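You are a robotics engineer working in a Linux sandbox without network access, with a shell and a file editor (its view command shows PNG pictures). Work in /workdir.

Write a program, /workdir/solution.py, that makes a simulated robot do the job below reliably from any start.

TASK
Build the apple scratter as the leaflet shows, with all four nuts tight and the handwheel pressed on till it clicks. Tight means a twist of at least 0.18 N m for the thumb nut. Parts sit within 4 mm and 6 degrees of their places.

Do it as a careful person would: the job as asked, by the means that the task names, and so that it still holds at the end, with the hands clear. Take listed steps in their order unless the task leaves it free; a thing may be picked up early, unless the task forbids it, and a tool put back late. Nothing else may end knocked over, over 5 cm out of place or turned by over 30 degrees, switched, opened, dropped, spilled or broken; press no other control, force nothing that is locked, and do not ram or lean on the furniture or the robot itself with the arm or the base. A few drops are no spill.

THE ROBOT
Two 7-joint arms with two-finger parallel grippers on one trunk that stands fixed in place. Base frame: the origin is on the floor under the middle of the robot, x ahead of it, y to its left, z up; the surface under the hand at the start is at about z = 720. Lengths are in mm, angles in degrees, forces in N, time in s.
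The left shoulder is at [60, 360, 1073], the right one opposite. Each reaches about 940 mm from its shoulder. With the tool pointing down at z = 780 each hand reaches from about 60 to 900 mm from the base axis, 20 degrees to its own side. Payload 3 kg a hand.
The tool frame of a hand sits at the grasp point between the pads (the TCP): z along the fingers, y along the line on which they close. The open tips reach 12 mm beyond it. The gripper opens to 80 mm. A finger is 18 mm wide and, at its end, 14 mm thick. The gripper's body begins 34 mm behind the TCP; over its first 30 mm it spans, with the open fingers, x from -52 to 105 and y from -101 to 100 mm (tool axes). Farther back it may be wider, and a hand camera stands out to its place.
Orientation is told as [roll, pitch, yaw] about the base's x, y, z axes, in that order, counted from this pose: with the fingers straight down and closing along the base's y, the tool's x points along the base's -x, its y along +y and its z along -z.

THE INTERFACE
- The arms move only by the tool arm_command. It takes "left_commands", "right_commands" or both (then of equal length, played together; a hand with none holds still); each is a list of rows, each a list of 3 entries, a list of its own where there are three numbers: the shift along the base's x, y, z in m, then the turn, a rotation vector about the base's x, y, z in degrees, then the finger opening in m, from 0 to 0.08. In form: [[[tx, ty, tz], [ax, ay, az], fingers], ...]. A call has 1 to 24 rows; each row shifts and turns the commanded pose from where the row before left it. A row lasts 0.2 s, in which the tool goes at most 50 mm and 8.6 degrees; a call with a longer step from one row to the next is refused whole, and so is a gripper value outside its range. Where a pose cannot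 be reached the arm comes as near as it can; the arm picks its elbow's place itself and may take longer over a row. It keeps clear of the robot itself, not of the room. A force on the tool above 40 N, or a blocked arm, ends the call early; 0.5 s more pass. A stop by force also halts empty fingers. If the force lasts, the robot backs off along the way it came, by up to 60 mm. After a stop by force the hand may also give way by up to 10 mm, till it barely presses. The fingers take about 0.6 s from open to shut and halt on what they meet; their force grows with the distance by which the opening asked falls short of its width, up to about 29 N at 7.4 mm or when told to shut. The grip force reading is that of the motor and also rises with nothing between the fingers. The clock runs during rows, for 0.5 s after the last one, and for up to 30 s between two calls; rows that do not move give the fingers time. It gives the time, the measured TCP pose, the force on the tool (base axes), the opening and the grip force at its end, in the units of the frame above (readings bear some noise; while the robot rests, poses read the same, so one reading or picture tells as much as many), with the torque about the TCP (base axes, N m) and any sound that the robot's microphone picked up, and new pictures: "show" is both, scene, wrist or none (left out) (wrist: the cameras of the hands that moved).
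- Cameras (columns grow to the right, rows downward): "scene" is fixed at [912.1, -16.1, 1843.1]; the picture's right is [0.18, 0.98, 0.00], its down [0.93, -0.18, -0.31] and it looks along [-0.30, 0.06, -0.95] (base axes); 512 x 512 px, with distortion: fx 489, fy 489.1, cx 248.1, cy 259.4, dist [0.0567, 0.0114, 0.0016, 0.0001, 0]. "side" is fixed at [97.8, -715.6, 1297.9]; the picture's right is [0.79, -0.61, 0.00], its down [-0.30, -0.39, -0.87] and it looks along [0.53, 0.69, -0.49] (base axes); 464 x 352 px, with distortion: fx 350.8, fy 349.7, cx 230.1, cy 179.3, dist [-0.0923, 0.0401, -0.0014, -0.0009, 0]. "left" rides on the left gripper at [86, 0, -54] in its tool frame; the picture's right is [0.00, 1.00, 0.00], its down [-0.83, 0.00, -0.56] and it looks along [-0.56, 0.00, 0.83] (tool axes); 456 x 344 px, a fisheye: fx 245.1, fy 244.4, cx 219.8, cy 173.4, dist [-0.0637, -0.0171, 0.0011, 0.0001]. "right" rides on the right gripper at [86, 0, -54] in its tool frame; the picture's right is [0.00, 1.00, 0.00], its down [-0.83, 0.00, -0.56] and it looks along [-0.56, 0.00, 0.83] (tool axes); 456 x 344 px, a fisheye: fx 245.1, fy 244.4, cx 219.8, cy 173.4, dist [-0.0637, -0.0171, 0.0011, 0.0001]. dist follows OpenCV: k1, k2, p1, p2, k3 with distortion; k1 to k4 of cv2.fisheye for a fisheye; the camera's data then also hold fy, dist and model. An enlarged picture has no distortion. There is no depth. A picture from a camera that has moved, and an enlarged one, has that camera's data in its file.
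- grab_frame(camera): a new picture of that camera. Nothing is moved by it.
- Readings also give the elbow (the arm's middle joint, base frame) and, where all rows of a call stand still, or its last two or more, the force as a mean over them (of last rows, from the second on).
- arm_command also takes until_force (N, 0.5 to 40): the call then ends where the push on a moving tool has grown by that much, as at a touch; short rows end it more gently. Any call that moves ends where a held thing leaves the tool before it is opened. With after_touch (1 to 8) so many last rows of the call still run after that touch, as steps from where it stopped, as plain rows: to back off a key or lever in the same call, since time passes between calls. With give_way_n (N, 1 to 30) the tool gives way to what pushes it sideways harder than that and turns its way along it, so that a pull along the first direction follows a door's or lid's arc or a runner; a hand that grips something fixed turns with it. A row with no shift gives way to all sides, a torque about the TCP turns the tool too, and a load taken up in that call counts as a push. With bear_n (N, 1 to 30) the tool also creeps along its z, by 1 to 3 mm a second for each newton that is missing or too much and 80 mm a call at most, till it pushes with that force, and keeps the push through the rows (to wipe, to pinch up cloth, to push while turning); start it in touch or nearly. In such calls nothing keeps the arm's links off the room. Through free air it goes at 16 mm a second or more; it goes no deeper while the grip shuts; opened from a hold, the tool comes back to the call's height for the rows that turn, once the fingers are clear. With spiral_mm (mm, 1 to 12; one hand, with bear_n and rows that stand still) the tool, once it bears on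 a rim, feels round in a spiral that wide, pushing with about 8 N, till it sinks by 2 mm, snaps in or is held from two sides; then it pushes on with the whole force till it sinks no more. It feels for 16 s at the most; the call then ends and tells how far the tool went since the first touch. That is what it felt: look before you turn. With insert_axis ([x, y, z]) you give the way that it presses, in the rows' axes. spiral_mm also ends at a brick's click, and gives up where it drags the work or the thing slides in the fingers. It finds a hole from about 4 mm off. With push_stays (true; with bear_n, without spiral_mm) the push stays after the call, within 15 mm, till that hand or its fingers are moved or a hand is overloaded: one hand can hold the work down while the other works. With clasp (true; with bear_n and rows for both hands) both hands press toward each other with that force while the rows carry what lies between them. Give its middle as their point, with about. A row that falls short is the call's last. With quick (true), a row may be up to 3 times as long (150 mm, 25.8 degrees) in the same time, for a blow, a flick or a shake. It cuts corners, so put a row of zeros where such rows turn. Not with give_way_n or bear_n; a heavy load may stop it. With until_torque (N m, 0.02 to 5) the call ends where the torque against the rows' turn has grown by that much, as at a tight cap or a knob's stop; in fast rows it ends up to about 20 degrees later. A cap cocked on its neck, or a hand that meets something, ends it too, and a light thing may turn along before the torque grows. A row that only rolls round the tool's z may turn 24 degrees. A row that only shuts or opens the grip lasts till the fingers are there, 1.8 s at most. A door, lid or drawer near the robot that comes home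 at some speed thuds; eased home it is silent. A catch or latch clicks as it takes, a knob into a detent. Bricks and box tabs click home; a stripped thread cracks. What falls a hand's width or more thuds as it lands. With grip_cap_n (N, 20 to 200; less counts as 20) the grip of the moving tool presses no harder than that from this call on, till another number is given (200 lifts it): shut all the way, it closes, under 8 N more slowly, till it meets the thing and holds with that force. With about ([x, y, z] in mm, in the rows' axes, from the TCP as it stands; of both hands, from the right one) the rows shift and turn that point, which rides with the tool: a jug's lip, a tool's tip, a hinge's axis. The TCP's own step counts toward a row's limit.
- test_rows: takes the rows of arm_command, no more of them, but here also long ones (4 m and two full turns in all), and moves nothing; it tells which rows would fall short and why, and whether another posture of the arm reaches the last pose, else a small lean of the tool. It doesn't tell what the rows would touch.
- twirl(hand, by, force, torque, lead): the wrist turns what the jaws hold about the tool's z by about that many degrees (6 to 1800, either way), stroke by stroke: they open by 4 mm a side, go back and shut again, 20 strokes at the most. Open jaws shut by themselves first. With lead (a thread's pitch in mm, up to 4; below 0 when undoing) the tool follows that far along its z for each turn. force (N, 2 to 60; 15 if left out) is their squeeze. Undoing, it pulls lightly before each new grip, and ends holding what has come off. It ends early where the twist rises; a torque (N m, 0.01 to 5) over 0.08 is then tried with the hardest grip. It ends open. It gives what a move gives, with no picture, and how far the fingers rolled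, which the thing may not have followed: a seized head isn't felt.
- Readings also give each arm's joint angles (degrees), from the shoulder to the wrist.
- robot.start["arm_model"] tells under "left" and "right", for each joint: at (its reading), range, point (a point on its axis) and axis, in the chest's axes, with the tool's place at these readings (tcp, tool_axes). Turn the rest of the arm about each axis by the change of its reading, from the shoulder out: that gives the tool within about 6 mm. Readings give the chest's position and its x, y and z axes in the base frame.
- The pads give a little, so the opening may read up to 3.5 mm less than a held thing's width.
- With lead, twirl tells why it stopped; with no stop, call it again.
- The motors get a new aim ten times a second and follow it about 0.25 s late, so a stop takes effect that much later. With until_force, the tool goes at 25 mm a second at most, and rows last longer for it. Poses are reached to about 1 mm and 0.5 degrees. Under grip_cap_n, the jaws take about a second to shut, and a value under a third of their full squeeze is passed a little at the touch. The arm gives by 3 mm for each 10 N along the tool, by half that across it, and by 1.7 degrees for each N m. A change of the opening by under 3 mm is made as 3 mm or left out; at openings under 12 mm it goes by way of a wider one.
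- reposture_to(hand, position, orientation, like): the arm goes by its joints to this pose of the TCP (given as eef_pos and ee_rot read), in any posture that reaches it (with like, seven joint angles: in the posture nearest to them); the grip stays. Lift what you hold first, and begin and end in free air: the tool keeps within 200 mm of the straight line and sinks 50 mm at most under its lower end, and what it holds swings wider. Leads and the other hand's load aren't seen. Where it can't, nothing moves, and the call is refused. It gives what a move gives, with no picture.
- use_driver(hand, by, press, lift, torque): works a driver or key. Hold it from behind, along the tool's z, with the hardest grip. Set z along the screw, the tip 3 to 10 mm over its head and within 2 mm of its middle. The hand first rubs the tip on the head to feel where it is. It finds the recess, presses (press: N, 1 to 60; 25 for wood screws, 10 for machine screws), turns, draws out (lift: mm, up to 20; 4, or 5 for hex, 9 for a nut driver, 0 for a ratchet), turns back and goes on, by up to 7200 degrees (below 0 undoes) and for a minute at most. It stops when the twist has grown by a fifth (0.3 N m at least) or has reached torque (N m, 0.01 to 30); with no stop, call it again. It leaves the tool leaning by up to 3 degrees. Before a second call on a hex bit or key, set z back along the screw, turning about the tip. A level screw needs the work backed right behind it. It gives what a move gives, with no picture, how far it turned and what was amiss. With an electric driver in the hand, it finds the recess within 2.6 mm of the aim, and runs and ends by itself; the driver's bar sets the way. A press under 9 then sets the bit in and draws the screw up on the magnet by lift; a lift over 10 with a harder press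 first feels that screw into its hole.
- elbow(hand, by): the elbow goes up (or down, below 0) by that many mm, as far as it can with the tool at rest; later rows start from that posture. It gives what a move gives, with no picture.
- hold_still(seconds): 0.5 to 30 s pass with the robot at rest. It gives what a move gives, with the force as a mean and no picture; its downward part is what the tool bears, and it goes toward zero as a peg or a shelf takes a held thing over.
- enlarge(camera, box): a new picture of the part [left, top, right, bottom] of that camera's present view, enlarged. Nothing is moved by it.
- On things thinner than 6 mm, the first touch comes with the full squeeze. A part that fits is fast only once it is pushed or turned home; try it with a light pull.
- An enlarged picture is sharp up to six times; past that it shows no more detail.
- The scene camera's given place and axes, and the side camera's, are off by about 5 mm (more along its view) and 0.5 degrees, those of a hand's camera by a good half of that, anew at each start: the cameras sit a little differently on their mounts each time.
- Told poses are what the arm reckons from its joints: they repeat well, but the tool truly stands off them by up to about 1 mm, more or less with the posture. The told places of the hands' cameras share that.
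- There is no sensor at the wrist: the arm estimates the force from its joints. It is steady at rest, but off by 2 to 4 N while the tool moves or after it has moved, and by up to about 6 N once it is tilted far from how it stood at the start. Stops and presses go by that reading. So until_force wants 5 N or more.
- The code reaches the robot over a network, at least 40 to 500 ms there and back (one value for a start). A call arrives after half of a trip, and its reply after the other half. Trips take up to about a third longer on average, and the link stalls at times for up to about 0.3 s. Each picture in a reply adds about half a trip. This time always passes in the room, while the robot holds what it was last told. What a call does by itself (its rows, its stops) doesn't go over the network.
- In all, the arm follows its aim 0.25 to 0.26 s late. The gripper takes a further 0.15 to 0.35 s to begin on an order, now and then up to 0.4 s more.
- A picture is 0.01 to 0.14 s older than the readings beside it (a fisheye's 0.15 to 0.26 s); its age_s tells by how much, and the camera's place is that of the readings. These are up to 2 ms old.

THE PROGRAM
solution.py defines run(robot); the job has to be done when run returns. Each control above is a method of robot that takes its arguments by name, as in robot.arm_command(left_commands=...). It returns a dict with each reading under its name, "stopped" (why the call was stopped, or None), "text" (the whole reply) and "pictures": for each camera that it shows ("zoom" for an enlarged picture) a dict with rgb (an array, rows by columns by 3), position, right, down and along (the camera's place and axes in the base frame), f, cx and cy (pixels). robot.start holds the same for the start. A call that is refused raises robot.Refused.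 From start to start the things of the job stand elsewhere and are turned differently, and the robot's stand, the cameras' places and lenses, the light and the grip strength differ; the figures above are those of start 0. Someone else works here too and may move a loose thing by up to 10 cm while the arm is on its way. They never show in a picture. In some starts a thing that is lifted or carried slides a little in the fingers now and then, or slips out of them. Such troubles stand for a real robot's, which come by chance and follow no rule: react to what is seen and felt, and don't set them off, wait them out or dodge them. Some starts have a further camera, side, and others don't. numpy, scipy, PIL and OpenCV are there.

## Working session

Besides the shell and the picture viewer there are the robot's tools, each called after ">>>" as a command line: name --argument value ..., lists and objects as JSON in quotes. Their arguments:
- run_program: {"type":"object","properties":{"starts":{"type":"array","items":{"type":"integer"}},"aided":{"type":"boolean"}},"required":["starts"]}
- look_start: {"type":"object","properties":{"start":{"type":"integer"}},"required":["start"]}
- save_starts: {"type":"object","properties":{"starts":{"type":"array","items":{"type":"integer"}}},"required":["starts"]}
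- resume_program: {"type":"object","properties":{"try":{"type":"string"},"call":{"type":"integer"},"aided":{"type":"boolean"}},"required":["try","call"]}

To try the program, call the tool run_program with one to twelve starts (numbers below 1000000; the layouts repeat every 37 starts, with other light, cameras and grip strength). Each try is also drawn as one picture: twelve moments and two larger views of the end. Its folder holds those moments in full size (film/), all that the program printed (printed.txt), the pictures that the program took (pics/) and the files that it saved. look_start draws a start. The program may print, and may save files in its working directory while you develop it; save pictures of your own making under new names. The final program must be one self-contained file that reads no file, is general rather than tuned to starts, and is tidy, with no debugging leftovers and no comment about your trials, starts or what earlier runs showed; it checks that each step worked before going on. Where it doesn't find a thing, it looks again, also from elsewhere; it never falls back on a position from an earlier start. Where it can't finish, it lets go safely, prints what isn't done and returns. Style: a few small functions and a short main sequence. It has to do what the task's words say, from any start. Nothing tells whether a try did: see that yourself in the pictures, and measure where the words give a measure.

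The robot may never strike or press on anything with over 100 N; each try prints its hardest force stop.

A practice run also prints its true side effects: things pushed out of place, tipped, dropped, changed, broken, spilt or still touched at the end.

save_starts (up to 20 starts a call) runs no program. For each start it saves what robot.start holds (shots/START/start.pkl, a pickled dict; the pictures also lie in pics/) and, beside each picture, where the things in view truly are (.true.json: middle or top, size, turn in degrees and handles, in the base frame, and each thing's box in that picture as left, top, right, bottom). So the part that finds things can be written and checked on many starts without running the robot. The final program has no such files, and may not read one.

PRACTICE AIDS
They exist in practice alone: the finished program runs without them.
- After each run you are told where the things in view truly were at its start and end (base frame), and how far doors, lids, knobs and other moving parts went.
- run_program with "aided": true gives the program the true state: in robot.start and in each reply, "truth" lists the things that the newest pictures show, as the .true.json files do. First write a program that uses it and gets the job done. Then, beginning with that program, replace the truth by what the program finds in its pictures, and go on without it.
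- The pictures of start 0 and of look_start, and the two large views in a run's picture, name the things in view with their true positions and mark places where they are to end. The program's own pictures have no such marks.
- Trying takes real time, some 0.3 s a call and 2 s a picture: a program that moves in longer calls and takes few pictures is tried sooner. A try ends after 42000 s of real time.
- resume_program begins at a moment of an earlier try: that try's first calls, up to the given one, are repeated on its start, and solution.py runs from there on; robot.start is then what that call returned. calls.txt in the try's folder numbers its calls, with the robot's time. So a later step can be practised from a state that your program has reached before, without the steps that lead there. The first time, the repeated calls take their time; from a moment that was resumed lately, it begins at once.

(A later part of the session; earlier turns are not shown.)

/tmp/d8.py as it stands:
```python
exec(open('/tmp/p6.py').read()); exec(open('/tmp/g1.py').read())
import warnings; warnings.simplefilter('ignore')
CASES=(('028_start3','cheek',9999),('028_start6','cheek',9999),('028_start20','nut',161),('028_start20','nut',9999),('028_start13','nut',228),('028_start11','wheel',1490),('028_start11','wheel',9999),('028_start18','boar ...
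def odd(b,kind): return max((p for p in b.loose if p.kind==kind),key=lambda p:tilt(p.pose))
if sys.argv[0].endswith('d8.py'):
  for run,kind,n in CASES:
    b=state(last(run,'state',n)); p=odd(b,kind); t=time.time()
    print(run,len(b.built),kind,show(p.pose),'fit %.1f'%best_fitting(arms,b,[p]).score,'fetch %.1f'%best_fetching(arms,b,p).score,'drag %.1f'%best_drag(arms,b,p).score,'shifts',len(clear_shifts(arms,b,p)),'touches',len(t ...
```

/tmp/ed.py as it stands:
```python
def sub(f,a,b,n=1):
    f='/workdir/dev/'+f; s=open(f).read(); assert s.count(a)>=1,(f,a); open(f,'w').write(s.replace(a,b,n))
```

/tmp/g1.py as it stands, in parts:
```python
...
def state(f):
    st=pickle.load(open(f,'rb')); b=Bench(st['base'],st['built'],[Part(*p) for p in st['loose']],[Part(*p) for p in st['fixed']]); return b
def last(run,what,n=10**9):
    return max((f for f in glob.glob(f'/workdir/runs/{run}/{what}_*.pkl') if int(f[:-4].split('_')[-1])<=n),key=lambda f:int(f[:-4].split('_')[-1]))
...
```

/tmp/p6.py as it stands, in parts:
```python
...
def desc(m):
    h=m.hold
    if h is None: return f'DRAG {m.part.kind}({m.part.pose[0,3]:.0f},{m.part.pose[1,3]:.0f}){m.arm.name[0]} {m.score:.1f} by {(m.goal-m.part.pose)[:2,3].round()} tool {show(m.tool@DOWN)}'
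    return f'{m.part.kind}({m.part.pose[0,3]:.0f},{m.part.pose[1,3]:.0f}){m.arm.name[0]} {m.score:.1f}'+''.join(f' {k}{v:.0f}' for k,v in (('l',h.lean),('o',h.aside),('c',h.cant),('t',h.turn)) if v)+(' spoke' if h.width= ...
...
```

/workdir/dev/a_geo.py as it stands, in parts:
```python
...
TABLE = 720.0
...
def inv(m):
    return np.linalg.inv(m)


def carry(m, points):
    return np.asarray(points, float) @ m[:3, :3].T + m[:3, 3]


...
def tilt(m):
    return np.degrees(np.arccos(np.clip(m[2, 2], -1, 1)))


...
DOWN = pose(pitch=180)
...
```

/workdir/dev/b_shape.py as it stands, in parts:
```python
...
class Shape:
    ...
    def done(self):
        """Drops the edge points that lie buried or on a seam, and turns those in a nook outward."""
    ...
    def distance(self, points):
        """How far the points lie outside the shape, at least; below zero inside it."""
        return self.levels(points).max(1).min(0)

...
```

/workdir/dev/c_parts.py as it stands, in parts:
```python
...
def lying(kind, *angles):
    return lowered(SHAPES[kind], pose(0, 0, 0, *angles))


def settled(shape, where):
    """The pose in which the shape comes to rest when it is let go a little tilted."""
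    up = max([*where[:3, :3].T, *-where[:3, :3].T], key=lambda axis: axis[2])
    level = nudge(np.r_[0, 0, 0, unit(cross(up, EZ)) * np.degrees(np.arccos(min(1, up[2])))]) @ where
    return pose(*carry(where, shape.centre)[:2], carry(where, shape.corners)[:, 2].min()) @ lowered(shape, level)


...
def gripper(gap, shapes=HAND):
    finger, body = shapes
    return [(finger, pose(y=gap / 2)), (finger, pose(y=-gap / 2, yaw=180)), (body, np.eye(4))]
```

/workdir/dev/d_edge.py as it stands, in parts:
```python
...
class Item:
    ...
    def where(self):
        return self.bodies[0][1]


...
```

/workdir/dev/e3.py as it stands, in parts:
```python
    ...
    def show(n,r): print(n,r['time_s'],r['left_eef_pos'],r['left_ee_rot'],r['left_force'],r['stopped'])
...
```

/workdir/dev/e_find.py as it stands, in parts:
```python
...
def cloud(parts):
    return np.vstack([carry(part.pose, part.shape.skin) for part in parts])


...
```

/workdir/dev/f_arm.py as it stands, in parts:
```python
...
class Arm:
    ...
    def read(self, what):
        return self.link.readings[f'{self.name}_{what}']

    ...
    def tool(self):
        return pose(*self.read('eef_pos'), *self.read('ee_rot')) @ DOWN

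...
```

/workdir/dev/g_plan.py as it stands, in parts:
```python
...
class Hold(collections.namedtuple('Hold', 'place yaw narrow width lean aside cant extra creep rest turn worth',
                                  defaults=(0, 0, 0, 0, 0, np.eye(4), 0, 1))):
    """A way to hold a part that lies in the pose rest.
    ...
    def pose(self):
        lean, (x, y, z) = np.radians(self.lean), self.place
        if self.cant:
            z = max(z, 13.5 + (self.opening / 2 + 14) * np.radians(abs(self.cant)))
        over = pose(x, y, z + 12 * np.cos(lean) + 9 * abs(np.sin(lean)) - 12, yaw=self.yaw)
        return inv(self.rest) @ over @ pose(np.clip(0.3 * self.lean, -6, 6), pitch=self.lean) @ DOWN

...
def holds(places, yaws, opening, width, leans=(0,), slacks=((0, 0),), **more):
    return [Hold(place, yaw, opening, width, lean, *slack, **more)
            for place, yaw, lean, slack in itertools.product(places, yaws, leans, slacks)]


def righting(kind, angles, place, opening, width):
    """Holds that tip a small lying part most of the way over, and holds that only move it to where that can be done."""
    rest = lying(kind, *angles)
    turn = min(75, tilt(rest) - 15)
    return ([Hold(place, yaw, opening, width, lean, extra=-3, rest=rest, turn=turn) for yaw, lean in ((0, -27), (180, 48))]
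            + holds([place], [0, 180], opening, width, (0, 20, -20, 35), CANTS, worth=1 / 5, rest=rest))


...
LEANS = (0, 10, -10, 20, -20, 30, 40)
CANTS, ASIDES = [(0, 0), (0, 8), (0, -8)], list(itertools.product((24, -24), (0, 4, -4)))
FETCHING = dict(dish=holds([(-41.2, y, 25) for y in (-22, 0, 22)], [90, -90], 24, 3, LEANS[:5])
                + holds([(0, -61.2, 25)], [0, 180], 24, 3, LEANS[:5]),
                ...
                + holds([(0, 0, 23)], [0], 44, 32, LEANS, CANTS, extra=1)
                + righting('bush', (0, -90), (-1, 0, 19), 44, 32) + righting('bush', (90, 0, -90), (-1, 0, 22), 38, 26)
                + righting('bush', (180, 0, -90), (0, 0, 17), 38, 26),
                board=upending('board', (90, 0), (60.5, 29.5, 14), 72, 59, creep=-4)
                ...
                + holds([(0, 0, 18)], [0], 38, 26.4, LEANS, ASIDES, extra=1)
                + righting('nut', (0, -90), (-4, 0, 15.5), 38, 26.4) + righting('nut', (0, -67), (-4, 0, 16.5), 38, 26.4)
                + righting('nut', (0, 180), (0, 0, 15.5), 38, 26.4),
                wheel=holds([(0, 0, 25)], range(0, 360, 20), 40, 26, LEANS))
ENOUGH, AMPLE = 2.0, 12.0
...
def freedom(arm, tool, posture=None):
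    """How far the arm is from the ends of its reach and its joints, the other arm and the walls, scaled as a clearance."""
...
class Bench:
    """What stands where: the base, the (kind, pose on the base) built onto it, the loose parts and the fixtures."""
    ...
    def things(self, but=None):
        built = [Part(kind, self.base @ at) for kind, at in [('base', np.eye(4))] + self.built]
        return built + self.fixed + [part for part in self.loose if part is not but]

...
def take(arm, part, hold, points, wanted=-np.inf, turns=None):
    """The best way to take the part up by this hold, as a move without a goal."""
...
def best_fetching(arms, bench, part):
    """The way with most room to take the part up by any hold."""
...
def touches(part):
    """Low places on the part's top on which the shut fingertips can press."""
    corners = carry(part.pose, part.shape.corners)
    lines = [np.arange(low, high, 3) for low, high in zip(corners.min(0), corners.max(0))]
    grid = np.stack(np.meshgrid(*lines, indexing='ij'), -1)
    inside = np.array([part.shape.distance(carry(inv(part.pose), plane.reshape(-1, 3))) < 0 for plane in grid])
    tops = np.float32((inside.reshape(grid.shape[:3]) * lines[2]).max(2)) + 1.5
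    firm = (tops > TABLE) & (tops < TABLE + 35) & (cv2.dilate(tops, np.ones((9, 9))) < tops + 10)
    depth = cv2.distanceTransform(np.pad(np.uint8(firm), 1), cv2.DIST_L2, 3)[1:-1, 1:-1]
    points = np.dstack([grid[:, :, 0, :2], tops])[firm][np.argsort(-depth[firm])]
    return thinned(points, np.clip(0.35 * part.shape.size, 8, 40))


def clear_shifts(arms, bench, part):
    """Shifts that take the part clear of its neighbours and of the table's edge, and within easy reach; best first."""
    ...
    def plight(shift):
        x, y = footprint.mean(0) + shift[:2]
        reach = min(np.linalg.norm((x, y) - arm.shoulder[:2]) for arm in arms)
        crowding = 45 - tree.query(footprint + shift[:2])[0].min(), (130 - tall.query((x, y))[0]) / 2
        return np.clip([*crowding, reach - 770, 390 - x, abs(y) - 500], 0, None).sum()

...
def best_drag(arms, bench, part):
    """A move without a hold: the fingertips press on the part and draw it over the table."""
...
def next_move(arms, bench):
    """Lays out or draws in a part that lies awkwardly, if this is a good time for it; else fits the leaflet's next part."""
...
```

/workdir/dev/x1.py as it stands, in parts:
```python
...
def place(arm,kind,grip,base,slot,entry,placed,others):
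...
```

```bash
cd /workdir; cat dev/xdbg.py dev/xdrop.py dev/xbias.py; cat /tmp/p6.py | head -30; grep -n "wheel\|TROUBLE" runs/028_start11/log.txt | tail -22 | cut -c1-220; ls runs/028_start11 | grep -v "^d[0-9]\|state" | tr '\n' ' '
```

```text
import pickle, time
np.set_printoptions(suppress=True,precision=2,linewidth=200)
def show(m): return '(%.1f %.1f %.1f | %.2f %.2f %.2f)'%(*m[:3,3],*Rotation.from_matrix(m[:3,:3]).as_euler('xyz',degrees=True))
def draw(view,items,others=(),scale=1,label='',gamma=0.75):
    im=(255*(view.rgb[:,:,::-1]/255)**gamma).astype(np.uint8).copy()
    if scale!=1: im=cv2.resize(im,None,fx=scale,fy=scale,interpolation=cv2.INTER_CUBIC)
    for e in gather([view],items,others,2):
        w=e.nearest(np.zeros(e.count),max(0.4,e.pixel))[1]
        for q,k in zip((view.project(e.points)+.5)*scale-.5,w):
            cv2.circle(im,(int(q[0]*16),int(q[1]*16)),12,(255,255,0) if k>.4 else (255,0,255),-1,cv2.LINE_AA,4)
    cv2.putText(im,label,(3,28),0,.45,(0,255,255))
    return im
_n=[0]
def dump(name,view,items=(),others=()):
    _n[0]+=1
    cv2.imwrite(f'd{_n[0]:03d}_{name}.png',draw(view,list(items),others))
_call=Link.call
def _logged(self,name,**a):
    r=_call(self,name,**a)
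    self.count=getattr(self,'count',0)+1
    known=('stops so far','taken','stopped','text','time_s','truth','pictures','chest position','chest axes')
    skip=('eef_pos','ee_rot','_force','ft_torque','finger_gap','joint angles','_elbow','mean force',"about the tool's z of")
    extra={k:v for k,v in r.items() if k not in known and not k.startswith('stopped') and not k.endswith(skip)}
    if name not in('enlarge','test_rows') and (r.get('stopped') or extra): print(f'   [{self.count}] {name} stopped={str(r.get("stopped"))[:70]} {extra}')
    return r
Link.call=_logged
def st(arm,tag=''):
    print(f'   {tag} #{arm.link.count} t={arm.link.readings["time_s"]} {arm.name} {show(arm.tool@DOWN)} F={arm.read("force")} T={arm.read("ft_torque")} gap={arm.read("finger_gap")} grip={arm.read("grip_force")}')


RATE=dict(dish=.2,cheek=.35,bush=.25,board=.25,drum=.6,rail=.25,hopper=.3,nut=.2,wheel=.3)
_rng=None; _dropped=collections.Counter()
_travel=travel
def travel(arm,bench,goal):
    global _rng
    if _rng is None: _rng=np.random.default_rng(int(abs(bench.base[0,3]*7+bench.base[1,3]*13)))
    k=arm.load and arm.load.kind
    if not k or _dropped[k] or _S["t"]>3300 or _rng.random()>RATE[k] or any(f.name=='put_back' for f in traceback.extract_stack()): return _travel(arm,bench,goal)
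    _dropped[k]+=1
    router=Router(arm,bench); poses=[arm.tool]
    for p in router.best(arm.tool,goal): poses+=arm.path(poses[-1],p,router.pace)
    n=int(min(len(poses)-3,_rng.integers(2,22))); n=max(n,1)
    rows=arm.rows(poses[1:n+3])
    for r in rows[-2:]: r[2]=min(80,arm.load.gap+12)/1000
    arm.link.call('arm_command',**{arm.name+'_commands':rows}); arm.opening=min(80,arm.load.gap+12)
    log('SLIP',k,n,show(poses[n]@arm.load.grip)); print('SLIP',k,flush=True)
    arm.link.call('hold_still',seconds=1); arm.opening=0; arm.load=None
    raise Trouble('harness slip')


_over,_rng,_bias=over_seat,np.random.default_rng(),{}
def over_seat(arm,bench,seat,height):
    key=arm.load.kind,len(bench.built)
    if key not in _bias and key in(('cheek',1),('rail',9),('hopper',10)):
        a=_rng.uniform(0,6.28); _bias[key]=pose(1.8*np.cos(a),1.8*np.sin(a)); log('BIAS',key,_bias[key][:2,3])
    return _over(arm,bench,seat@_bias.get(key,np.eye(4)),height)
exec(open('/workdir/dev/dv.py').read()); exec(open('/workdir/dev/xtruth.py').read())
arms=fake_arms()
def desc(m):
    h=m.hold
    if h is None: return f'DRAG {m.part.kind}({m.part.pose[0,3]:.0f},{m.part.pose[1,3]:.0f}){m.arm.name[0]} {m.score:.1f} by {(m.goal-m.part.pose)[:2,3].round()} tool {show(m.tool@DOWN)}'
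    return f'{m.part.kind}({m.part.pose[0,3]:.0f},{m.part.pose[1,3]:.0f}){m.arm.name[0]} {m.score:.1f}'+''.join(f' {k}{v:.0f}' for k,v in (('l',h.lean),('o',h.aside),('c',h.cant),('t',h.turn)) if v)+(' spoke' if h.width==7.4 else '')
def plan(b,moves=None):
    t=time.time(); line=''; n=0; worst=0
    try:
      while len(b.built)<16 and n<30:
        t1=time.time(); m=next_move(arms,b); n+=1; worst=max(worst,time.time()-t1)
        b.loose.remove(m.part)
        if moves is not None: moves.append((m._replace(arm=m.arm.name),b.copy()))
        if m.seat is None:
            b.loose.append(Part(m.part.kind,settled(m.part.shape,m.goal))); line+=f' @{len(b.built)}[{desc(m)}]' if m.score<5 or len(b.built) or m.hold is None else f' {m.part.kind[0]}'
        else:
            b.built.append((m.part.kind,m.seat))
            if m.score<2: line+=f' FIT[{desc(m)}]'
    except Trouble as e: line+=f' TROUBLE {e}'
    return line+f' {time.time()-t:.0f}s/{worst:.0f}'
if __name__=='__main__' and sys.argv[0].endswith('p6.py'):
  for i in map(int,sys.argv[1:]):
    moves=[]; print(i,plan(bench_of(i),moves),flush=True)
    pickle.dump([(m.arm,m.part.kind,m.part.pose,m.hold and tuple(m.hold),m.tool,m.goal,m.seat,b.base,b.built,[(p.kind,p.pose) for p in b.loose],[(p.kind,p.pose) for p in b.fixed]) for m,b in moves],open(f'/tmp/moves{i}.pkl','wb'))
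404:[1608 3390s] GUESSES wheel 0.38(893,-606,0,0) 0.30(860,-579,0,0) 0.29(923,-633,0,0) 0.26(851,-639,0,0) 0.24(905,-624,0,0) 0.24(926,-582,0,0)
405:[1621 3411s] BEST wheel (890.1 -603.5 752.6 | 174.7 -21.4 -0.4) m=0.80/1.49
406:[1621 3411s] FOUND [] built 15 base (507.6 3.4 718.5 | 0.0 0.0 77.5) wheel(890,-603,-0) leaflet(891,-1,-0) rack(600,260,-0) rack(600,299,-0) cradle(791,224,-91)
407:[1621 3411s] DRAG wheel right score 5.2 from (890.1 -603.5 752.6 | 174.7 -21.4 -0.4) tool (861.5 -567.6 751.9 | 0.0 30.0 120.0) to (780.5 -493.9 752.6 | 174.7 -21.4 -0.4)
414:[1631 3450s] TROUBLE in drag the wheel is not where it was
416:[1655 3486s] GUESSES wheel 0.38(893,-609,0,0) 0.29(860,-582,0,0) 0.22(845,-597,0,0) 0.27(911,-618,0,0) 0.26(857,-642,0,0) 0.25(935,-627,0,0)
417:[1667 3506s] BEST wheel (890.4 -605.8 753.8 | 175.0 -21.6 -0.3) m=0.77/1.48
418:[1667 3506s] FOUND [] built 15 base (507.8 2.9 719.1 | 0.0 0.0 77.8) wheel(890,-606,-0) leaflet(891,-1,-0) rack(600,260,-0) rack(600,299,-0) cradle(791,224,-91)
419:[1667 3506s] DRAG wheel right score 5.2 from (890.4 -605.8 753.8 | 175.0 -21.6 -0.3) tool (860.4 -575.7 749.2 | 0.0 15.0 165.0) to (812.9 -471.5 753.8 | 175.0 -21.6 -0.3)
425:[1677 3548s] TROUBLE in drag the wheel is not where it was
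427:[1703 3596s] GUESSES wheel 0.34(824,-483,0,0) 0.33(830,-522,0,0) 0.29(818,-504,0,0) 0.25(809,-468,0,0) 0.29(839,-540,0,0) 0.26(848,-492,0,0)
428:[1717 3621s] BEST wheel (819.9 -484.5 753.5 | 175.0 -21.7 -4.3) m=0.80/1.49
429:[1717 3621s] FOUND [] built 15 base (507.9 3.4 719.1 | 0.0 0.0 77.6) wheel(820,-485,-4) leaflet(891,-1,-0) rack(600,260,-0) rack(600,299,-0) cradle(791,224,-91)
430:[1717 3621s] TROUBLE in next_move no way to take a wheel to its place
432:[1741 3671s] FOUND [] built 15 base (507.8 3.4 719.3 | 0.0 0.0 77.6) wheel(820,-485,-4) leaflet(891,-1,-0) rack(600,260,-0) rack(600,299,-0) cradle(791,224,-91)
433:[1741 3671s] TROUBLE in next_move no way to take a wheel to its place
435:[1766 3710s] FOUND [] built 15 base (507.6 3.3 718.6 | 0.0 0.0 77.5) wheel(820,-485,-4) leaflet(891,-1,-0) rack(600,260,-0) rack(600,299,-0) cradle(791,224,-91)
436:[1766 3710s] TROUBLE in next_move no way to take a wheel to its place
438:[1792 3746s] FOUND [] built 15 base (507.7 2.9 719.1 | 0.0 0.0 77.8) wheel(820,-485,-4) leaflet(891,-1,-0) rack(600,260,-0) rack(600,299,-0) cradle(791,224,-91)
439:[1792 3746s] TROUBLE in next_move no way to take a wheel to its place
441:[1816 3791s] FOUND [] built 15 base (507.9 3.2 719.1 | 0.0 0.0 77.7) wheel(820,-485,-4) leaflet(891,-1,-0) rack(600,260,-0) rack(600,299,-0) cradle(791,224,-91)
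442:[1816 3791s] TROUBLE in next_move no way to take a wheel to its place
best_1056.jpg best_107.jpg best_1343.jpg best_1490.jpg best_1533.jpg best_1577.jpg best_1621.jpg best_1667.jpg best_1717.jpg best_204.jpg best_326.jpg best_483.jpg best_553.jpg best_765.jpg best_866.jpg best_959.jpg calls.txt close_1056.pkl close_107.pkl close_1343.pkl close_1490.pkl close_1533.pkl close_1577.pkl close_1621.pkl close_1667.pkl close_1717.pkl close_204.pkl close_326.pkl close_483.pkl close_553.pkl close_765.pkl close_866.pkl close_959.pkl film.png log.txt printed.txt solution.py views_1047.pkl views_1331.pkl views_1477.pkl views_1520.pkl views_1564.pkl views_1608.pkl views_1655.pkl views_1703.pkl views_192.pkl views_312.pkl views_466.pkl views_539.pkl views_750.pkl views_855.pkl views_92.pkl views_943.pkl 
```

```bash
cd /workdir; cat dev/f_arm.py; sed -n 108,124p dev/e_find.py; sed -n 141,190p dev/e_find.py
```

```text
# ---------------------------------------------------------------- the arms

Posture = collections.namedtuple('Posture', 'wrist elbow inward joints')


def split(tool):
    """A tool pose as its place, its lean from straight down (a level rotation vector) and its yaw."""
    axis = cross(-EZ, tool[:3, 2])
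    lean = unit(axis) * np.degrees(np.arccos(np.clip(-tool[2, 2], -1, 1)))
    return np.r_[tool[:3, 3], lean[:2], heading(inv(nudge(np.r_[0, 0, 0, lean])) @ tool @ DOWN)]


def join(v):
    return nudge(np.r_[v[:5], 0]) @ pose(yaw=v[5]) @ DOWN


class Link:
    """The robot and its latest readings."""

    def __init__(self, robot):
        self.robot, self.readings, self.sounds = robot, dict(robot.start), ''

    def call(self, name, **arguments):
        reply = getattr(self.robot, name)(**arguments)
        self.readings.update(reply)
        self.sounds += str(reply.get('heard') or '')
        return reply


class Arm:
    def __init__(self, link, name):
        self.link, self.name = link, name
        self.side = 1 if name == 'left' else -1
        model = link.robot.start['arm_model'][name]
        self.shoulder = np.add(model['point'][0], link.robot.start['chest position'])
        self.parking = pose(400, 480 * self.side, 1080) @ DOWN
        self.lens = link.robot.start['pictures'][name]
        self.mount_error = Item([], np.eye(4), (3, 3, 3, 0.4, 0.4, 0.4))
        self.opening, self.shifts, self.failed = 80.0, [], []
        self.load, self.way = None, EZ

    def read(self, what):
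        return self.link.readings[f'{self.name}_{what}']

    @property
    def tool(self):
        return pose(*self.read('eef_pos'), *self.read('ee_rot')) @ DOWN

    def posture(self, tool):
        """Where the wrist and the elbow would be with the elbow up, and the joint angles for that."""
        axis = tool[:3, 2]
        hub = tool[:3, 3] - 207 * axis
        forearm, across = unit(hub - self.shoulder - 200 * EZ), unit(cross(EZ, hub - self.shoulder))
        for _ in range(4):
            back, plain = forearm @ axis * axis - forearm, cross(across, axis)
            back = unit((-back if back @ plain < 0 and forearm @ axis > 0.9 else back) + 0.01 * plain)
            wrist = hub + 88 * back
            span, way = np.linalg.norm(wrist - self.shoulder), unit(wrist - self.shoulder)
            out, across = min(327, (span ** 2 + 327 ** 2 - 393 ** 2) / (2 * span)), unit(cross(EZ, way))
            elbow = self.shoulder + out * way + np.sqrt(max(0, 327 ** 2 - out ** 2)) * cross(way, across)
            forearm = unit(wrist - elbow + 0.214 * cross(across, wrist - elbow))
        hinge, upper = cross(axis, back), angle(EZ, elbow - self.shoulder, across) - 14.6
        return Posture(wrist, elbow, -self.side * hinge, np.array([
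            -self.side * self.bearing(wrist), upper, 0, angle(EZ, forearm, across) % 360 - upper,
            -self.side * angle(across, hinge, forearm), angle(forearm, axis, hinge),
            (self.side * angle(tool[:3, 0], back, axis) + 225) % 360 - 225]))

    def bearing(self, point):
        return np.degrees(np.arctan2(*(point[:2] - self.shoulder[:2])[::-1]))

    def over(self, tool, height):
        """The pose raised to at least that height, and shifted where the wrist would be too near or too far."""
        tool = raised(tool, max(0, height - tool[2, 3]))
        *out, up = self.posture(tool).wrist - self.shoulder
        radius = np.linalg.norm(out)
        return pose(*(np.clip(radius, 270, np.sqrt(712 ** 2 - up ** 2)) / radius - 1) * np.array(out)) @ tool

    def straighten(self):
        """Brings the elbow back over the arm, as it drifts aside on the way. The hand swings, so a long way is gone aloft."""
        for _ in range(3):
            if abs(self.read('joint angles')[2]) < 8:
                return
            if np.abs(self.posture(self.tool).joints - self.read('joint angles')).max() > 36:
                self.must_go(self.over(self.tool, 1040), within=np.inf, pace=30, rest=0)
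            with contextlib.suppress(self.link.robot.Refused):
                self.swing(self.tool)

    def swing(self, tool):
        """Goes to the pose by the joints, with the elbow up."""
        turn = Rotation.from_matrix((tool @ DOWN)[:3, :3]).as_euler('xyz', degrees=True)
        self.link.call('reposture_to', hand=self.name, position=tool[:3, 3].tolist(), orientation=turn.tolist(),
                       like=self.posture(tool).joints.tolist())

    def wound(self, tool):
        """The tool's pose split up, with the yaw counted within the last joint's range."""
        v = split(tool)
        near = self.bearing(v) + self.side * self.posture(tool).joints[6]
        v[5] = near + (v[5] - near + 180) % 360 - 180
        return v

    def path(self, start, goal, pace=40.0, via=None, upright=False):
        """Steps from one pose to the other; the tool turns evenly. It may go round by a place, and be upright there."""
        a, b = self.wound(start), self.wound(goal)
        corner = (a + b) / 2
        corner[:2] = corner[:2] if via is None else via
        first, second = (np.linalg.norm(end[:3] - corner[:3]) + 3 * upright * np.hypot(*end[3:5]) + 1e-6 for end in (a, b))
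        share = first / (first + second)
        corner[3:] = (a[3:] + share * (b - a)[3:]) * [not upright, not upright, 1]
        turn = np.hypot(*(a - corner)[3:5]) + np.hypot(*(b - corner)[3:5]) + abs(b[5] - a[5])
        n = int(np.ceil(max((first + second) / pace, turn / 8, 1) - 1e-3))
        shares = np.arange(1, n + 1) / n if n < 3 else np.r_[(np.arange(n) + 0.5) / n, 1]
        return [join(v) for v in np.transpose([np.interp(shares, (0, share, 1), ends) for ends in zip(a, corner, b)])]

    def rows(self, poses):
        poses = [self.tool] + list(poses)
        return [[((b[:3, 3] - a[:3, 3]) / 1000).tolist(), as_step(b @ inv(a))[3:].tolist(), self.opening / 1000]
                for a, b in zip(poses, poses[1:])]

    def send(self, poses, **options):
        """Runs through the poses; tells why the arm stopped early, if it did."""
        rows = self.rows(poses)
        for first in range(0, len(rows), 24):
            reply = self.link.call('arm_command', **{self.name + '_commands': rows[first:first + 24]}, **options)
            if reply['stopped']:
                return reply['stopped']
        return None

    def go(self, *goals, pace=40.0, rest=1, **options):
        poses = [self.tool]
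        for goal in goals:
            poses += self.path(poses[-1], goal, pace)
        return self.send(poses[1:] + poses[-1:] * rest, **options)

    def off(self, goal):
        return np.abs(as_step(inv(goal) @ self.tool)).max()

    def must_go(self, *goals, within=4, **options):
        for route in (goals, goals[-1:]):
            stopped = self.go(*route, **options)
            if stopped:
                raise Trouble(f'the {self.name} hand was stopped: {stopped}')
            if self.off(goals[-1]) < within:
                return
        raise Trouble(f'the {self.name} hand falls short')

    def reaches(self, *goals):
        reply = self.link.call('test_rows', **{self.name + '_commands': self.rows(goals)})
        return 'every row is in reach' in reply['text']

    def settle(self, goal, within=0.35, tries=4):
        """Brings the tool to the goal closely; a fading shake frees the joints from their friction."""
        for _ in range(tries):
            error = as_step(inv(goal) @ self.tool)
            if np.abs(error[:3]).max() < within and np.abs(error[3:]).max() < 0.6 * within:
                return
            shake = [goal @ nudge(k * np.array([1.2, 1.2, 0, 0.4, 0.4, 0.7])) for k in (1, -0.75, 0.5, -0.3, 0.15, 0, 0)]
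            if self.send(self.path(self.tool, goal, 10) + shake):
                break
        if self.off(goal) > 1.5:
            raise Trouble(f'the {self.name} hand falls short')

    def fingers(self, opening, **options):
        self.opening = opening
        self.send([self.tool] * 3, **options)
        return self.read('finger_gap')

    def view(self, picture):
        """The told places of camera and tool differ by a steady shift, which is taken off the camera's."""
        self.shifts.append(View(picture).tool[:3, 3] - self.tool[:3, 3])
        place = picture['position'] - np.median(self.shifts, axis=0)
        return View({**picture, 'position': place}, self.mount_error, self.read('finger_gap'))

    def look(self, points=None):
        """A picture of the hand's camera; enlarged around the points, if they leave room for that."""
        if points is None:
            return self.view(self.link.call('grab_frame', camera=self.name)['pictures'][self.name])
        camera = self.tool @ MOUNT
        wide = View({**self.lens, **dict(zip(('right', 'down', 'along', 'position'), camera[:3].T))}, self.mount_error)
        pixels, size = wide.project(points), np.array(wide.rgb.shape[1::-1])
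        low, high = pixels.min(0).clip(0, size), pixels.max(0).clip(0, size)
        half = max((high - low).max() / 2 + 6, 38)
        if half > size[1] / 2:
            return self.look()
        middle = np.clip((low + high) / 2, half, size - half)
        box = np.r_[middle - half, middle + half].astype(int).tolist()
        return self.view(self.link.call('enlarge', camera=self.name, box=box)['pictures']['zoom'])
    line = np.arange(-half, half + 1) * CELL
    patch = np.stack(np.meshgrid(line, line, look.level, indexing='ij'), -1).reshape(-1, 3)
    yaws, scores = np.arange(0, look.period, min(5, 400 / shape.size)), []
    for yaw in yaws:
        gap = shape.distance(carry(inv(pose(yaw=yaw) @ look.rest), patch)).reshape(len(line), -1)
        inside, around = gap < 0, (gap > 2) & (gap < 11)
        stencil = np.float32(inside / inside.sum() - 0.8 * around / around.sum())
        scores.append(cv2.filter2D(seen, -1, stencil, borderType=cv2.BORDER_CONSTANT))
    best, turns = np.max(scores, 0) * (IN_REACH & region), yaws[np.argmax(scores, 0)]
    while best.max() > 0.12:
        index = np.unravel_index(best.argmax(), best.shape)
        place = pose(*BENCH[index], TABLE + support, yaw=turns[index])
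        if not any(overlap(Part(kind, place @ look.rest), other) for other in known):
            yield Guess(best[index], place, look)
        best[np.linalg.norm(BENCH - BENCH[index], axis=-1) < max(20, 0.25 * shape.size)] = 0


        search(views, item, others, ranges, 1.0 + height / 16)
        item.guess = item.pose
        refine(views, [item], others, rounds=(1.5, 1.0, 0.6))
    return max(items, key=lambda item: item.match)


def find(kind, count, views, known):
    """Up to so many upright parts of the kind, other than the known things."""
    found, others = [], [part.body for part in known]
    guesses = list(itertools.islice(candidates(kind, LOOKS[kind], views, known), count + 2))
    for guess in guesses[:count] + [guess for guess in guesses[count:] if guess.score > 0.75 * guesses[count - 1].score]:
        middle = carry(guess.place @ guess.look.rest, [SHAPES[kind].centre])
        nearest = sorted(views, key=lambda view: -(trust(view, middle) * (0.2 + view.clear(middle, others)))[0])[:4]
        item = fit_turned(nearest, kind, guess, others)
        found.append((guess.score * item.match, Part(kind, item.where)))
    parts = []
    for worth, part in sorted(found, key=lambda entry: -entry[0]):
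        if worth > 0.1 and not any(overlap(part, other) for other in parts):
            parts.append(part)
    return parts[:count]


def within_colour(kind, middle, views, others):
    """A pose in any turn that keeps the part within its colour in all the views, bred from random ones."""
    shape, rng = SHAPES[kind], np.random.default_rng(0)
    line = np.linspace(-1, 1, 64) * (1.4 * shape.size + 15)
    grid = middle + np.stack(np.meshgrid(line, line, line, indexing='ij'), -1).reshape(64, -1, 3)
    seen = np.array([view.clear(grid.reshape(-1, 3), others).reshape(64, -1) for view in views])
    shares = np.array([view.sample(grid, view.shares[LOOKS[kind].colour]) for view in views])
    solid = np.where(seen, shares, 0.6).prod(0) * seen.any(0) - (grid[..., 2] < TABLE - 3)
    solid = np.pad(solid.reshape(64, 64, 64)[1:-1, 1:-1, 1:-1], 1)
    points, odds = thinned(shape.skin, shape.size / 5) - shape.centre, solid.clip(0).ravel() ** 2 + 1e-12
    places, turns = rng.choice(grid.reshape(-1, 3), 4000, p=odds / odds.sum()), Rotation.random(4000, rng)
    for spread in np.geomspace(0.25, 0.02, 16):
        at = (places[:, None] + points @ turns.inv().as_matrix() - middle - line[0]) / (line[1] - line[0])
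        kept = np.tile(np.argsort(-solid[tuple(at.round().astype(int).clip(0, 63).T)].mean(0))[:200], 8)
        noise = np.vstack([np.zeros((200, 6)), rng.normal(0, spread, (1400, 6))])
        places, turns = places[kept] + 0.6 * shape.size * noise[:, :3], Rotation.from_rotvec(noise[:, 3:]) * turns[kept]
    return nudge(np.r_[places[0], turns[0].as_rotvec(degrees=True)]) @ pose(*-shape.centre)


def look_alikes(kind):
    """The turns of the part after which it fills much the same room."""
    shape, extent = SHAPES[kind], np.ptp(SHAPES[kind].corners, axis=0)
    if kind in ('wheel', 'drum'):
        return HALF_TURNS if kind == 'drum' else [pose(yaw=yaw) for yaw in LOOKS[kind].turns]
    return [nudge(np.r_[shape.centre, turn.as_rotvec(degrees=True)]) @ pose(*-shape.centre)
            for turn in Rotation.create_group('O') if np.allclose(np.abs(turn.apply(extent)), extent, atol=8)]
```

```bash
cd /workdir; python3 - <<'E'
exec(open('/tmp/ed.py').read())
sub('c_parts.py','''    """The pose in which the shape comes to rest when it is let go a little tilted."""
    up = max([*where[:3, :3].T, *-where[:3, :3].T], key=lambda axis: axis[2])
''','''    """The pose in which the shape comes to rest when it is let go tilted."""
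    up = where[:3, np.argmax(np.abs(where[2, :3]) / np.ptp(shape.corners, axis=0))]
    up = up * np.sign(up[2])
''')
sub('g_plan.py','''def righting(kind, angles, place, opening, width):
    """Holds that tip a small lying part most of the way over, and holds that only move it to where that can be done."""
    rest = lying(kind, *angles)
    turn = min(75, tilt(rest) - 15)
    return ([Hold(place, yaw, opening, width, lean, extra=-3, rest=rest, turn=turn) for yaw, lean in ((0, -27), (180, 48))]
            + holds([place], [0, 180], opening, width, (0, 20, -20, 35), CANTS, worth=1 / 5, rest=rest))
''','''def righting(kind, angles, place, width, length):
    """Holds that tip a small lying part most of the way over, and holds that only move it to where that can be done."""
    rest, leans = lying(kind, *angles), (0, 20, -20, 35)
    turn, ends = min(75, tilt(rest) - 15), [(0, y, place[2]) for y in (0, 6, -6)]
    return ([Hold(place, yaw, width + 12, width, lean, extra=-3, rest=rest, turn=turn) for yaw, lean in ((0, -27), (180, 48))]
            + holds([place], [0, 180], width + 12, width, leans, CANTS, worth=1 / 5, rest=rest)
            + holds(ends, [90, -90], length + 12, length, leans, worth=1 / 6, rest=rest))
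''')
sub('g_plan.py',"""righting('bush', (0, -90), (-1, 0, 19), 44, 32) + righting('bush', (90, 0, -90), (-1, 0, 22), 38, 26)
                + righting('bush', (180, 0, -90), (0, 0, 17), 38, 26),""","""righting('bush', (0, -90), (-1, 0, 19), 32, 26) + righting('bush', (90, 0, -90), (-1, 0, 22), 26, 26)
                + righting('bush', (180, 0, -90), (0, 0, 17), 26, 32),""")
sub('g_plan.py',"""righting('nut', (0, -90), (-4, 0, 15.5), 38, 26.4) + righting('nut', (0, -67), (-4, 0, 16.5), 38, 26.4)
                + righting('nut', (0, 180), (0, 0, 15.5), 38, 26.4),
                wheel=holds([(0, 0, 25)], range(0, 360, 20), 40, 26, LEANS))""","""righting('nut', (0, -90), (-4, 0, 15.5), 26.4, 22) + righting('nut', (0, -67), (-4, 0, 16.5), 26.4, 24)
                + righting('nut', (0, 180), (0, 0, 15.5), 26.4, 26.4),
                wheel=holds([(0, 0, 25)], range(0, 360, 20), 40, 26, LEANS)
                + holds([carry(ON_CRANK, (25.5, 0, 5))], [0], 16, 7.4, [-12], rest=ON_CRANK, turn=102))""")
sub('g_plan.py',"FETCHING = dict(dish","ON_CRANK = lying('wheel', 180, -21.5, 180)\nFETCHING = dict(dish")
sub('g_plan.py',"firm = (tops > TABLE) & (tops < TABLE + 35) &","firm = (tops > TABLE) & (tops < lines[2][0] + 35) &")
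E
cat > /tmp/t1.py <<'E'
exec(open('/tmp/d8.py').read())
b=state(last('030_start119','state',243 - 5)); p=odd(b,'bush')
for f in (best_fetching,best_drag):
    t=time.time(); m=f(arms,b,p); print(m.arm and desc(m), m.arm and show(m.tool@DOWN),time.time()-t)
b=state(last('028_start11','state')); p=odd(b,'wheel'); print(show(p.pose))
m=best_fetching(arms,b,p); print(desc(m),show(m.tool@DOWN))
h=m.hold; own=carry(inv(h.grasp),p.shape.skin); print([s.distance(carry(inv(at),own)).min() for s,at in gripper(16)], show(h.pose))
m=next_move(arms,b); print(desc(m),show(m.goal),show(m.goal@h.pose@DOWN),show(settled(p.shape,m.goal)))
E
python3 /tmp/t1.py; python3 /tmp/d8.py
```

```text
bush(545,-418)r 0.7 l18 c-0 (550.6 -434.4 751.7 | 0.03 18.09 -120.50) 2.6442980766296387
DRAG bush(545,-418)r 5.8 by [-141.  141.] tool (544.2 -409.1 769.9 | -0.00 15.00 -30.00) (544.2 -409.1 769.9 | -0.00 15.00 -30.00) 10.344856023788452
(819.9 -484.5 753.5 | 174.96 -21.65 -4.33)
028_start3 2 cheek (612.1 201.4 725.3 | -0.20 34.74 90.89) fit -11.9 fetch 2.7 drag -inf shifts 32 touches 0 [('cheek', 623, 70), ('rack', 600, 259), ('rack', 600, 298), ('board', 600, 259), ('board', 600, 298)] 6s
028_start6 2 cheek (645.0 -159.1 730.2 | 0.51 66.98 -71.22) fit -54.1 fetch -14.8 drag -inf shifts 0 touches 13 [('base', 590, -45), ('dish', 590, -45), ('bush', 667, -228)] 1s
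028_start20 0 nut (829.6 58.2 742.2 | 180.00 0.00 -177.33) fit -444.8 fetch -3.2 drag -0.6 shifts 29 touches 20 [('leaflet', 850, 62), ('nut', 801, -39)] 10s
028_start20 14 nut (829.6 58.2 742.2 | 180.00 0.00 -177.33) fit -444.8 fetch -10.4 drag -14.0 shifts 39 touches 20 [('board', 662, 38), ('nut', 701, -24), ('leaflet', 850, 62)] 14s
028_start13 0 nut (743.2 25.9 741.8 | -180.00 -0.00 -52.00) fit -449.2 fetch 5.1 drag 5.8 shifts 40 touches 19 [('base', 625, 111), ('nut', 712, -50), ('nut', 639, -39)] 13s
028_start11 15 wheel (888.0 -604.9 753.3 | -174.77 -21.49 -3.60) fit -368.6 fetch -24.0 drag 5.3 shifts 56 touches 24 [] 7s
028_start11 15 wheel (819.9 -484.5 753.5 | 174.96 -21.65 -4.33) fit -368.3 fetch -24.0 drag -inf shifts 0 touches 29 [] 0s
028_start18 5 board (600.1 360.7 736.1 | 10.52 0.46 179.81) fit -2.8 fetch -10.1 drag -inf shifts 70 touches 0 [('rack', 601, 360), ('rack', 601, 400), ('board', 601, 400)] 2s
028_start4 2 cheek (484.7 -464.2 815.0 | -90.00 -0.00 -134.84) fit -22.9 fetch 7.6 drag -inf shifts 0 touches 0 [('bush', 482, -308), ('nut', 379, -379)] 0s
028_start8 6 board (367.7 251.5 773.4 | -135.32 90.00 0.00) fit 1.0 fetch -15.4 drag -inf shifts 42 touches 0 [('nut', 379, 140)] 2s
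028_start18 2 cheek (440.1 89.5 815.3 | -90.00 0.00 179.60) fit 7.3 fetch 8.2 drag -inf shifts 0 touches 0 [('nut', 340, 0)] 1sTraceback (most recent call last):
  File "/tmp/t1.py", line 6, in <module>
    m=best_fetching(arms,b,p); print(desc(m),show(m.tool@DOWN))
                                     ~~~~^^^
  File "<string>", line 5, in desc
AttributeError: 'NoneType' object has no attribute 'name'
```

```bash
cd /workdir; cat > /tmp/t1.py <<'E'
exec(open('/tmp/d8.py').read())
b=state(last('028_start11','state')); p=odd(b,'wheel'); print(show(p.pose),show(ON_CRANK))
for lean in (0,-6,-12,-18):
  for pl in ((25.5,0,5),(28,0,3),(30,0,4),(23,0,2),(26,0,1)):
    h=Hold(carry(ON_CRANK,pl),0,16,7.4,lean,rest=ON_CRANK,turn=102)
    own=carry(inv(h.grasp),p.shape.skin); way=(inv(ON_CRANK@h.pose))[:3,2]
    print(lean,pl,np.round([[s.distance(carry(inv(at),own-k*way)).min() for s,at in gripper(16)][0] for k in (0,5,10,15,20)],1), show(h.pose),[round(take(a,p,h,cloud(b.things(p))).score,1) for a in arms], [round(freedom(a,p.pose@h.pose),1) for a in arms])
E
python3 /tmp/t1.py
```

```text
(819.9 -484.5 753.5 | 174.96 -21.65 -4.33) (10.9 -0.0 32.2 | 180.00 -21.50 180.00)
0 (25.5, 0, 5) [1.6 3.1 3.8 4.3 4.3] (25.5 0.0 5.0 | 0.00 -21.50 -0.00) [np.float64(-183.5), np.float64(2.1)] [np.float64(-171.3), np.float64(2.3)]
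0 (28, 0, 3) [2.2 3.5 3.5 3.5 3.5] (28.0 0.0 3.0 | 0.00 -21.50 -0.00) [np.float64(-183.8), np.float64(1.5)] [np.float64(-171.6), np.float64(1.8)]
0 (30, 0, 4) [1.5 1.9 1.9 1.9 1.9] (30.0 0.0 4.0 | 0.00 -21.50 -0.00) [np.float64(-184.7), np.float64(0.4)] [np.float64(-172.5), np.float64(0.6)]
0 (23, 0, 2) [-0.   1.3  2.6  4.3  4.4] (23.0 0.0 2.0 | 0.00 -21.50 -0.00) [np.float64(-182.0), np.float64(3.9)] [np.float64(-169.8), np.float64(4.2)]
0 (26, 0, 1) [2.  3.5 4.  4.3 4.7] (26.0 0.0 1.0 | 0.00 -21.50 -0.00) [np.float64(-182.8), np.float64(2.9)] [np.float64(-170.6), np.float64(3.1)]
-6 (25.5, 0, 5) [0.4 2.7 3.2 3.8 4.3] (27.5 -0.0 4.8 | 0.00 -27.50 -0.00) [np.float64(-192.1), np.float64(-21.2)] [np.float64(-179.8), np.float64(-8.8)]
-6 (28, 0, 3) [1.  1.9 1.9 2.5 3. ] (30.0 -0.0 2.8 | 0.00 -27.50 -0.00) [np.float64(-192.5), np.float64(-21.8)] [np.float64(-180.2), np.float64(-9.4)]
-6 (30, 0, 4) [0.2 1.3 1.8 1.9 1.9] (32.0 -0.0 3.8 | 0.00 -27.50 -0.00) [np.float64(-193.4), np.float64(-22.9)] [np.float64(-181.1), np.float64(-10.5)]
-6 (23, 0, 2) [1.4 1.9 3.4 4.3 4.4] (25.0 -0.0 1.8 | 0.00 -27.50 -0.00) [np.float64(-190.7), np.float64(-19.4)] [np.float64(-178.3), np.float64(-7.0)]
-6 (26, 0, 1) [2.5 3.9 4.3 4.3 4.5] (28.0 -0.0 0.8 | 0.00 -27.50 -0.00) [np.float64(-191.5), np.float64(-20.5)] [np.float64(-179.1), np.float64(-8.1)]
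-12 (25.5, 0, 5) [-0.7  1.8  1.9  2.5  3.5] (29.4 -0.0 4.8 | 0.00 -33.50 -0.00) [np.float64(-201.4), np.float64(-33.2)] [np.float64(-188.8), np.float64(-20.6)]
-12 (28, 0, 3) [-0.   1.4  1.9  1.9  2.5] (31.9 -0.0 2.8 | 0.00 -33.50 -0.00) [np.float64(-201.8), np.float64(-33.8)] [np.float64(-189.3), np.float64(-21.2)]
-12 (30, 0, 4) [-0.7 -0.8  0.2  1.3  1.9] (33.9 -0.0 3.8 | 0.00 -33.50 -0.00) [np.float64(-202.6), np.float64(-34.9)] [np.float64(-190.1), np.float64(-22.3)]
-12 (23, 0, 2) [1.1 3.5 4.3 4.3 4.3] (26.9 -0.0 1.8 | 0.00 -33.50 -0.00) [np.float64(-199.9), np.float64(-31.3)] [np.float64(-187.4), np.float64(-18.8)]
-12 (26, 0, 1) [1.1 2.2 3.2 4.2 4.3] (29.9 -0.0 0.8 | 0.00 -33.50 -0.00) [np.float64(-200.7), np.float64(-32.4)] [np.float64(-188.2), np.float64(-19.8)]
-18 (25.5, 0, 5) [-2.5 -0.   1.5  1.9  2.8] (31.3 -0.0 4.9 | 0.00 -39.50 -0.00) [-inf, -inf] [np.float64(-198.3), np.float64(-32.8)]
-18 (28, 0, 3) [-0.6 -0.7  0.9  1.9  2.1] (33.8 -0.0 2.9 | 0.00 -39.50 -0.00) [np.float64(-211.4), np.float64(-46.2)] [np.float64(-198.7), np.float64(-33.4)]
-18 (30, 0, 4) [-1.8 -2.2 -1.3  0.2  1.8] (35.8 -0.0 3.9 | 0.00 -39.50 -0.00) [-inf, -inf] [np.float64(-199.6), np.float64(-34.6)]
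-18 (23, 0, 2) [0.3 2.  3.5 4.3 4.3] (28.8 -0.0 1.9 | 0.00 -39.50 -0.00) [np.float64(-209.5), np.float64(-43.7)] [np.float64(-196.8), np.float64(-31.0)]
-18 (26, 0, 1) [0.3 1.9 1.9 3.4 4.3] (31.8 -0.0 0.9 | 0.00 -39.50 -0.00) [np.float64(-210.3), np.float64(-44.8)] [np.float64(-197.6), np.float64(-32.1)]
```

```bash
cd /workdir; python3 - <<'E'
exec(open('/tmp/ed.py').read())
sub('g_plan.py',"holds([carry(ON_CRANK, (25.5, 0, 5))], [0], 16, 7.4, [-12], rest=ON_CRANK, turn=102))","holds([carry(ON_CRANK, (23.5, 0, 3))], [0], 16, 7.4, [-10], rest=ON_CRANK, turn=100))")
sub('g_plan.py',"reach - 770","reach - 710")
E
cat > /tmp/t1.py <<'E'
exec(open('/tmp/d8.py').read())
b=state(last('028_start11','state')); p=odd(b,'wheel')
for k in range(3):
    m=next_move(arms,b); print(desc(m),show(m.goal),m.hold and show(m.goal@m.hold.pose@DOWN),show(settled(p.shape,m.goal)))
    m.part.pose=m.goal if m.hold is None else settled(p.shape,m.goal)
for run in ('028_start6','028_start20','028_start18','028_start3'):
  b=state(last(run,'state')); print(run)
  for k in range(3):
    try: m=next_move(arms,b)
    except Trouble as e: print('  ',e); break
    print('  ',desc(m),show(m.goal),m.seat is not None)
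    if m.seat is not None: break
    m.part.pose=settled(m.part.shape,m.goal); m.part.pose[2,3]+=TABLE-cloud([m.part])[:,2].min()
E
python3 /tmp/t1.py
```

```text
DRAG wheel(820,-485)r 5.8 by [-65.  38.] tool (813.8 -477.1 763.9 | 0.00 15.00 -90.00) (754.9 -447.0 753.5 | 174.96 -21.65 -4.33) None (764.0 -449.9 772.5 | 180.00 -0.00 -5.30)
wheel(755,-447)r 10.8 l-10 t100 spoke (480.0 -220.9 765.9 | 0.00 -58.50 -90.00) (480.0 -232.5 790.2 | 90.00 90.00 0.00) (480.0 -198.3 720.0 | 0.00 -0.00 -90.00)
wheel(480,-198)l 8.4 (527.0 90.7 832.1 | -90.00 75.00 -12.35) (532.4 115.1 832.1 | 90.00 85.00 167.65) (527.4 90.6 833.6 | -77.65 90.00 0.00)
028_start6
   no way to take a cheek to its place
028_start20
   no way to take a nut to its place
028_start18
   board(600,361)l -2.8 (680.1 104.9 779.2 | 0.00 0.00 -93.49) True
028_start3
   cheek(612,201)l 2.7 l10 (620.0 440.0 720.0 | 0.00 0.00 90.00) False
   cheek(620,440)l 7.1 (620.6 -49.0 740.3 | 0.00 0.00 -91.52) True
```

```bash
cd /workdir; cat > /tmp/t1.py <<'E'
exec(open('/tmp/d8.py').read())
def plan_view(b,f,extra=()):
    im=np.full((1100,800,3),255,np.uint8)
    for q in b.things():
        c=cloud([q]); c=c[np.argsort(c[:,2])]
        for x,y,z in c: cv2.circle(im,(int(x-250),int(550-y)),1,(int(min(255,(z-720)*2.5)),80,int(255-min(255,(z-720)*2.5))),-1)
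        cv2.putText(im,q.kind,(int(q.pose[0,3]-250),int(550-q.pose[1,3])),0,.5,(0,0,0))
    return im
ims=[]
b=state(last('028_start6','state')); p=odd(b,'cheek'); ims.append(plan_view(b,0))
print([ (q.kind, round(best_fetching(arms,b,q).score,1)) for q in b.loose if np.linalg.norm((q.pose-p.pose)[:2,3])<250])
c=Bench(b.base,b.built,[q for q in b.loose if q.kind!='bush'],b.fixed); print(len(clear_shifts(arms,c,p)),best_drag(arms,c,p).score,best_fetching(arms,c,p).score,touches(p).round())
b=state(last('028_start20','state',161)); ims.append(plan_view(b,0))
cv2.imwrite('/tmp/v.png',np.hstack(ims)[200:900])
E
python3 /tmp/t1.py; grep -n "cheek\|TROUBLE" runs/028_start6/log.txt | grep -v FOUND | tail -12 | cut -c1-200; ls runs/028_start6/best* runs/028_start20/best*
```

```text
[('hopper', np.float64(7.4)), ('bush', np.float64(-10.4)), ('cheek', np.float64(-14.8))]
1 5.797075987375782 -14.759870065187407 [[ 575. -208.  752.]
 [ 581. -199.  749.]
 [ 587. -208.  752.]
 [ 587. -196.  749.]
 [ 623. -169.  743.]
 [ 650. -175.  749.]
 [ 659. -169.  746.]
 [ 662. -172.  749.]
 [ 668. -169.  749.]
 [ 701. -172.  755.]
 [ 704. -157.  749.]
 [ 731. -130.  740.]
 [ 737. -157.  752.]]
95:[470 1134s] GUESSES cheek 0.40(594,-106,21,0) 0.40(659,-195,0,90) 0.40(659,-195,0,90) 0.33(656,-168,0,90) 0.32(632,-201,0,90) 0.32(632,-201,0,90) 0.32(653,-168,0,90)
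96:[483 1166s] BEST cheek (664.8 -122.1 847.0 | 0.0 0.0 177.9) m=0.12/1.48
97:[496 1196s] BEST cheek (645.0 -159.1 730.2 | 0.5 67.0 -71.2) m=0.83/1.80
99:[496 1196s] TROUBLE in next_move no way to take a cheek to its place
102:[520 1263s] TROUBLE in next_move no way to take a cheek to its place
105:[545 1324s] TROUBLE in next_move no way to take a cheek to its place
108:[570 1381s] TROUBLE in next_move no way to take a cheek to its place
111:[595 1448s] TROUBLE in next_move no way to take a cheek to its place
114:[618 1508s] TROUBLE in next_move no way to take a cheek to its place
117:[643 1568s] TROUBLE in next_move no way to take a cheek to its place
120:[668 1626s] TROUBLE in next_move no way to take a cheek to its place
123:[693 1692s] TROUBLE in next_move no way to take a cheek to its place
runs/028_start20/best_1181.jpg
runs/028_start20/best_161.jpg
runs/028_start20/best_213.jpg
runs/028_start20/best_354.jpg
runs/028_start20/best_490.jpg
runs/028_start20/best_675.jpg
runs/028_start20/best_871.jpg
runs/028_start6/best_199.jpg
runs/028_start6/best_281.jpg
runs/028_start6/best_426.jpg
runs/028_start6/best_483.jpg
runs/028_start6/best_496.jpg
```

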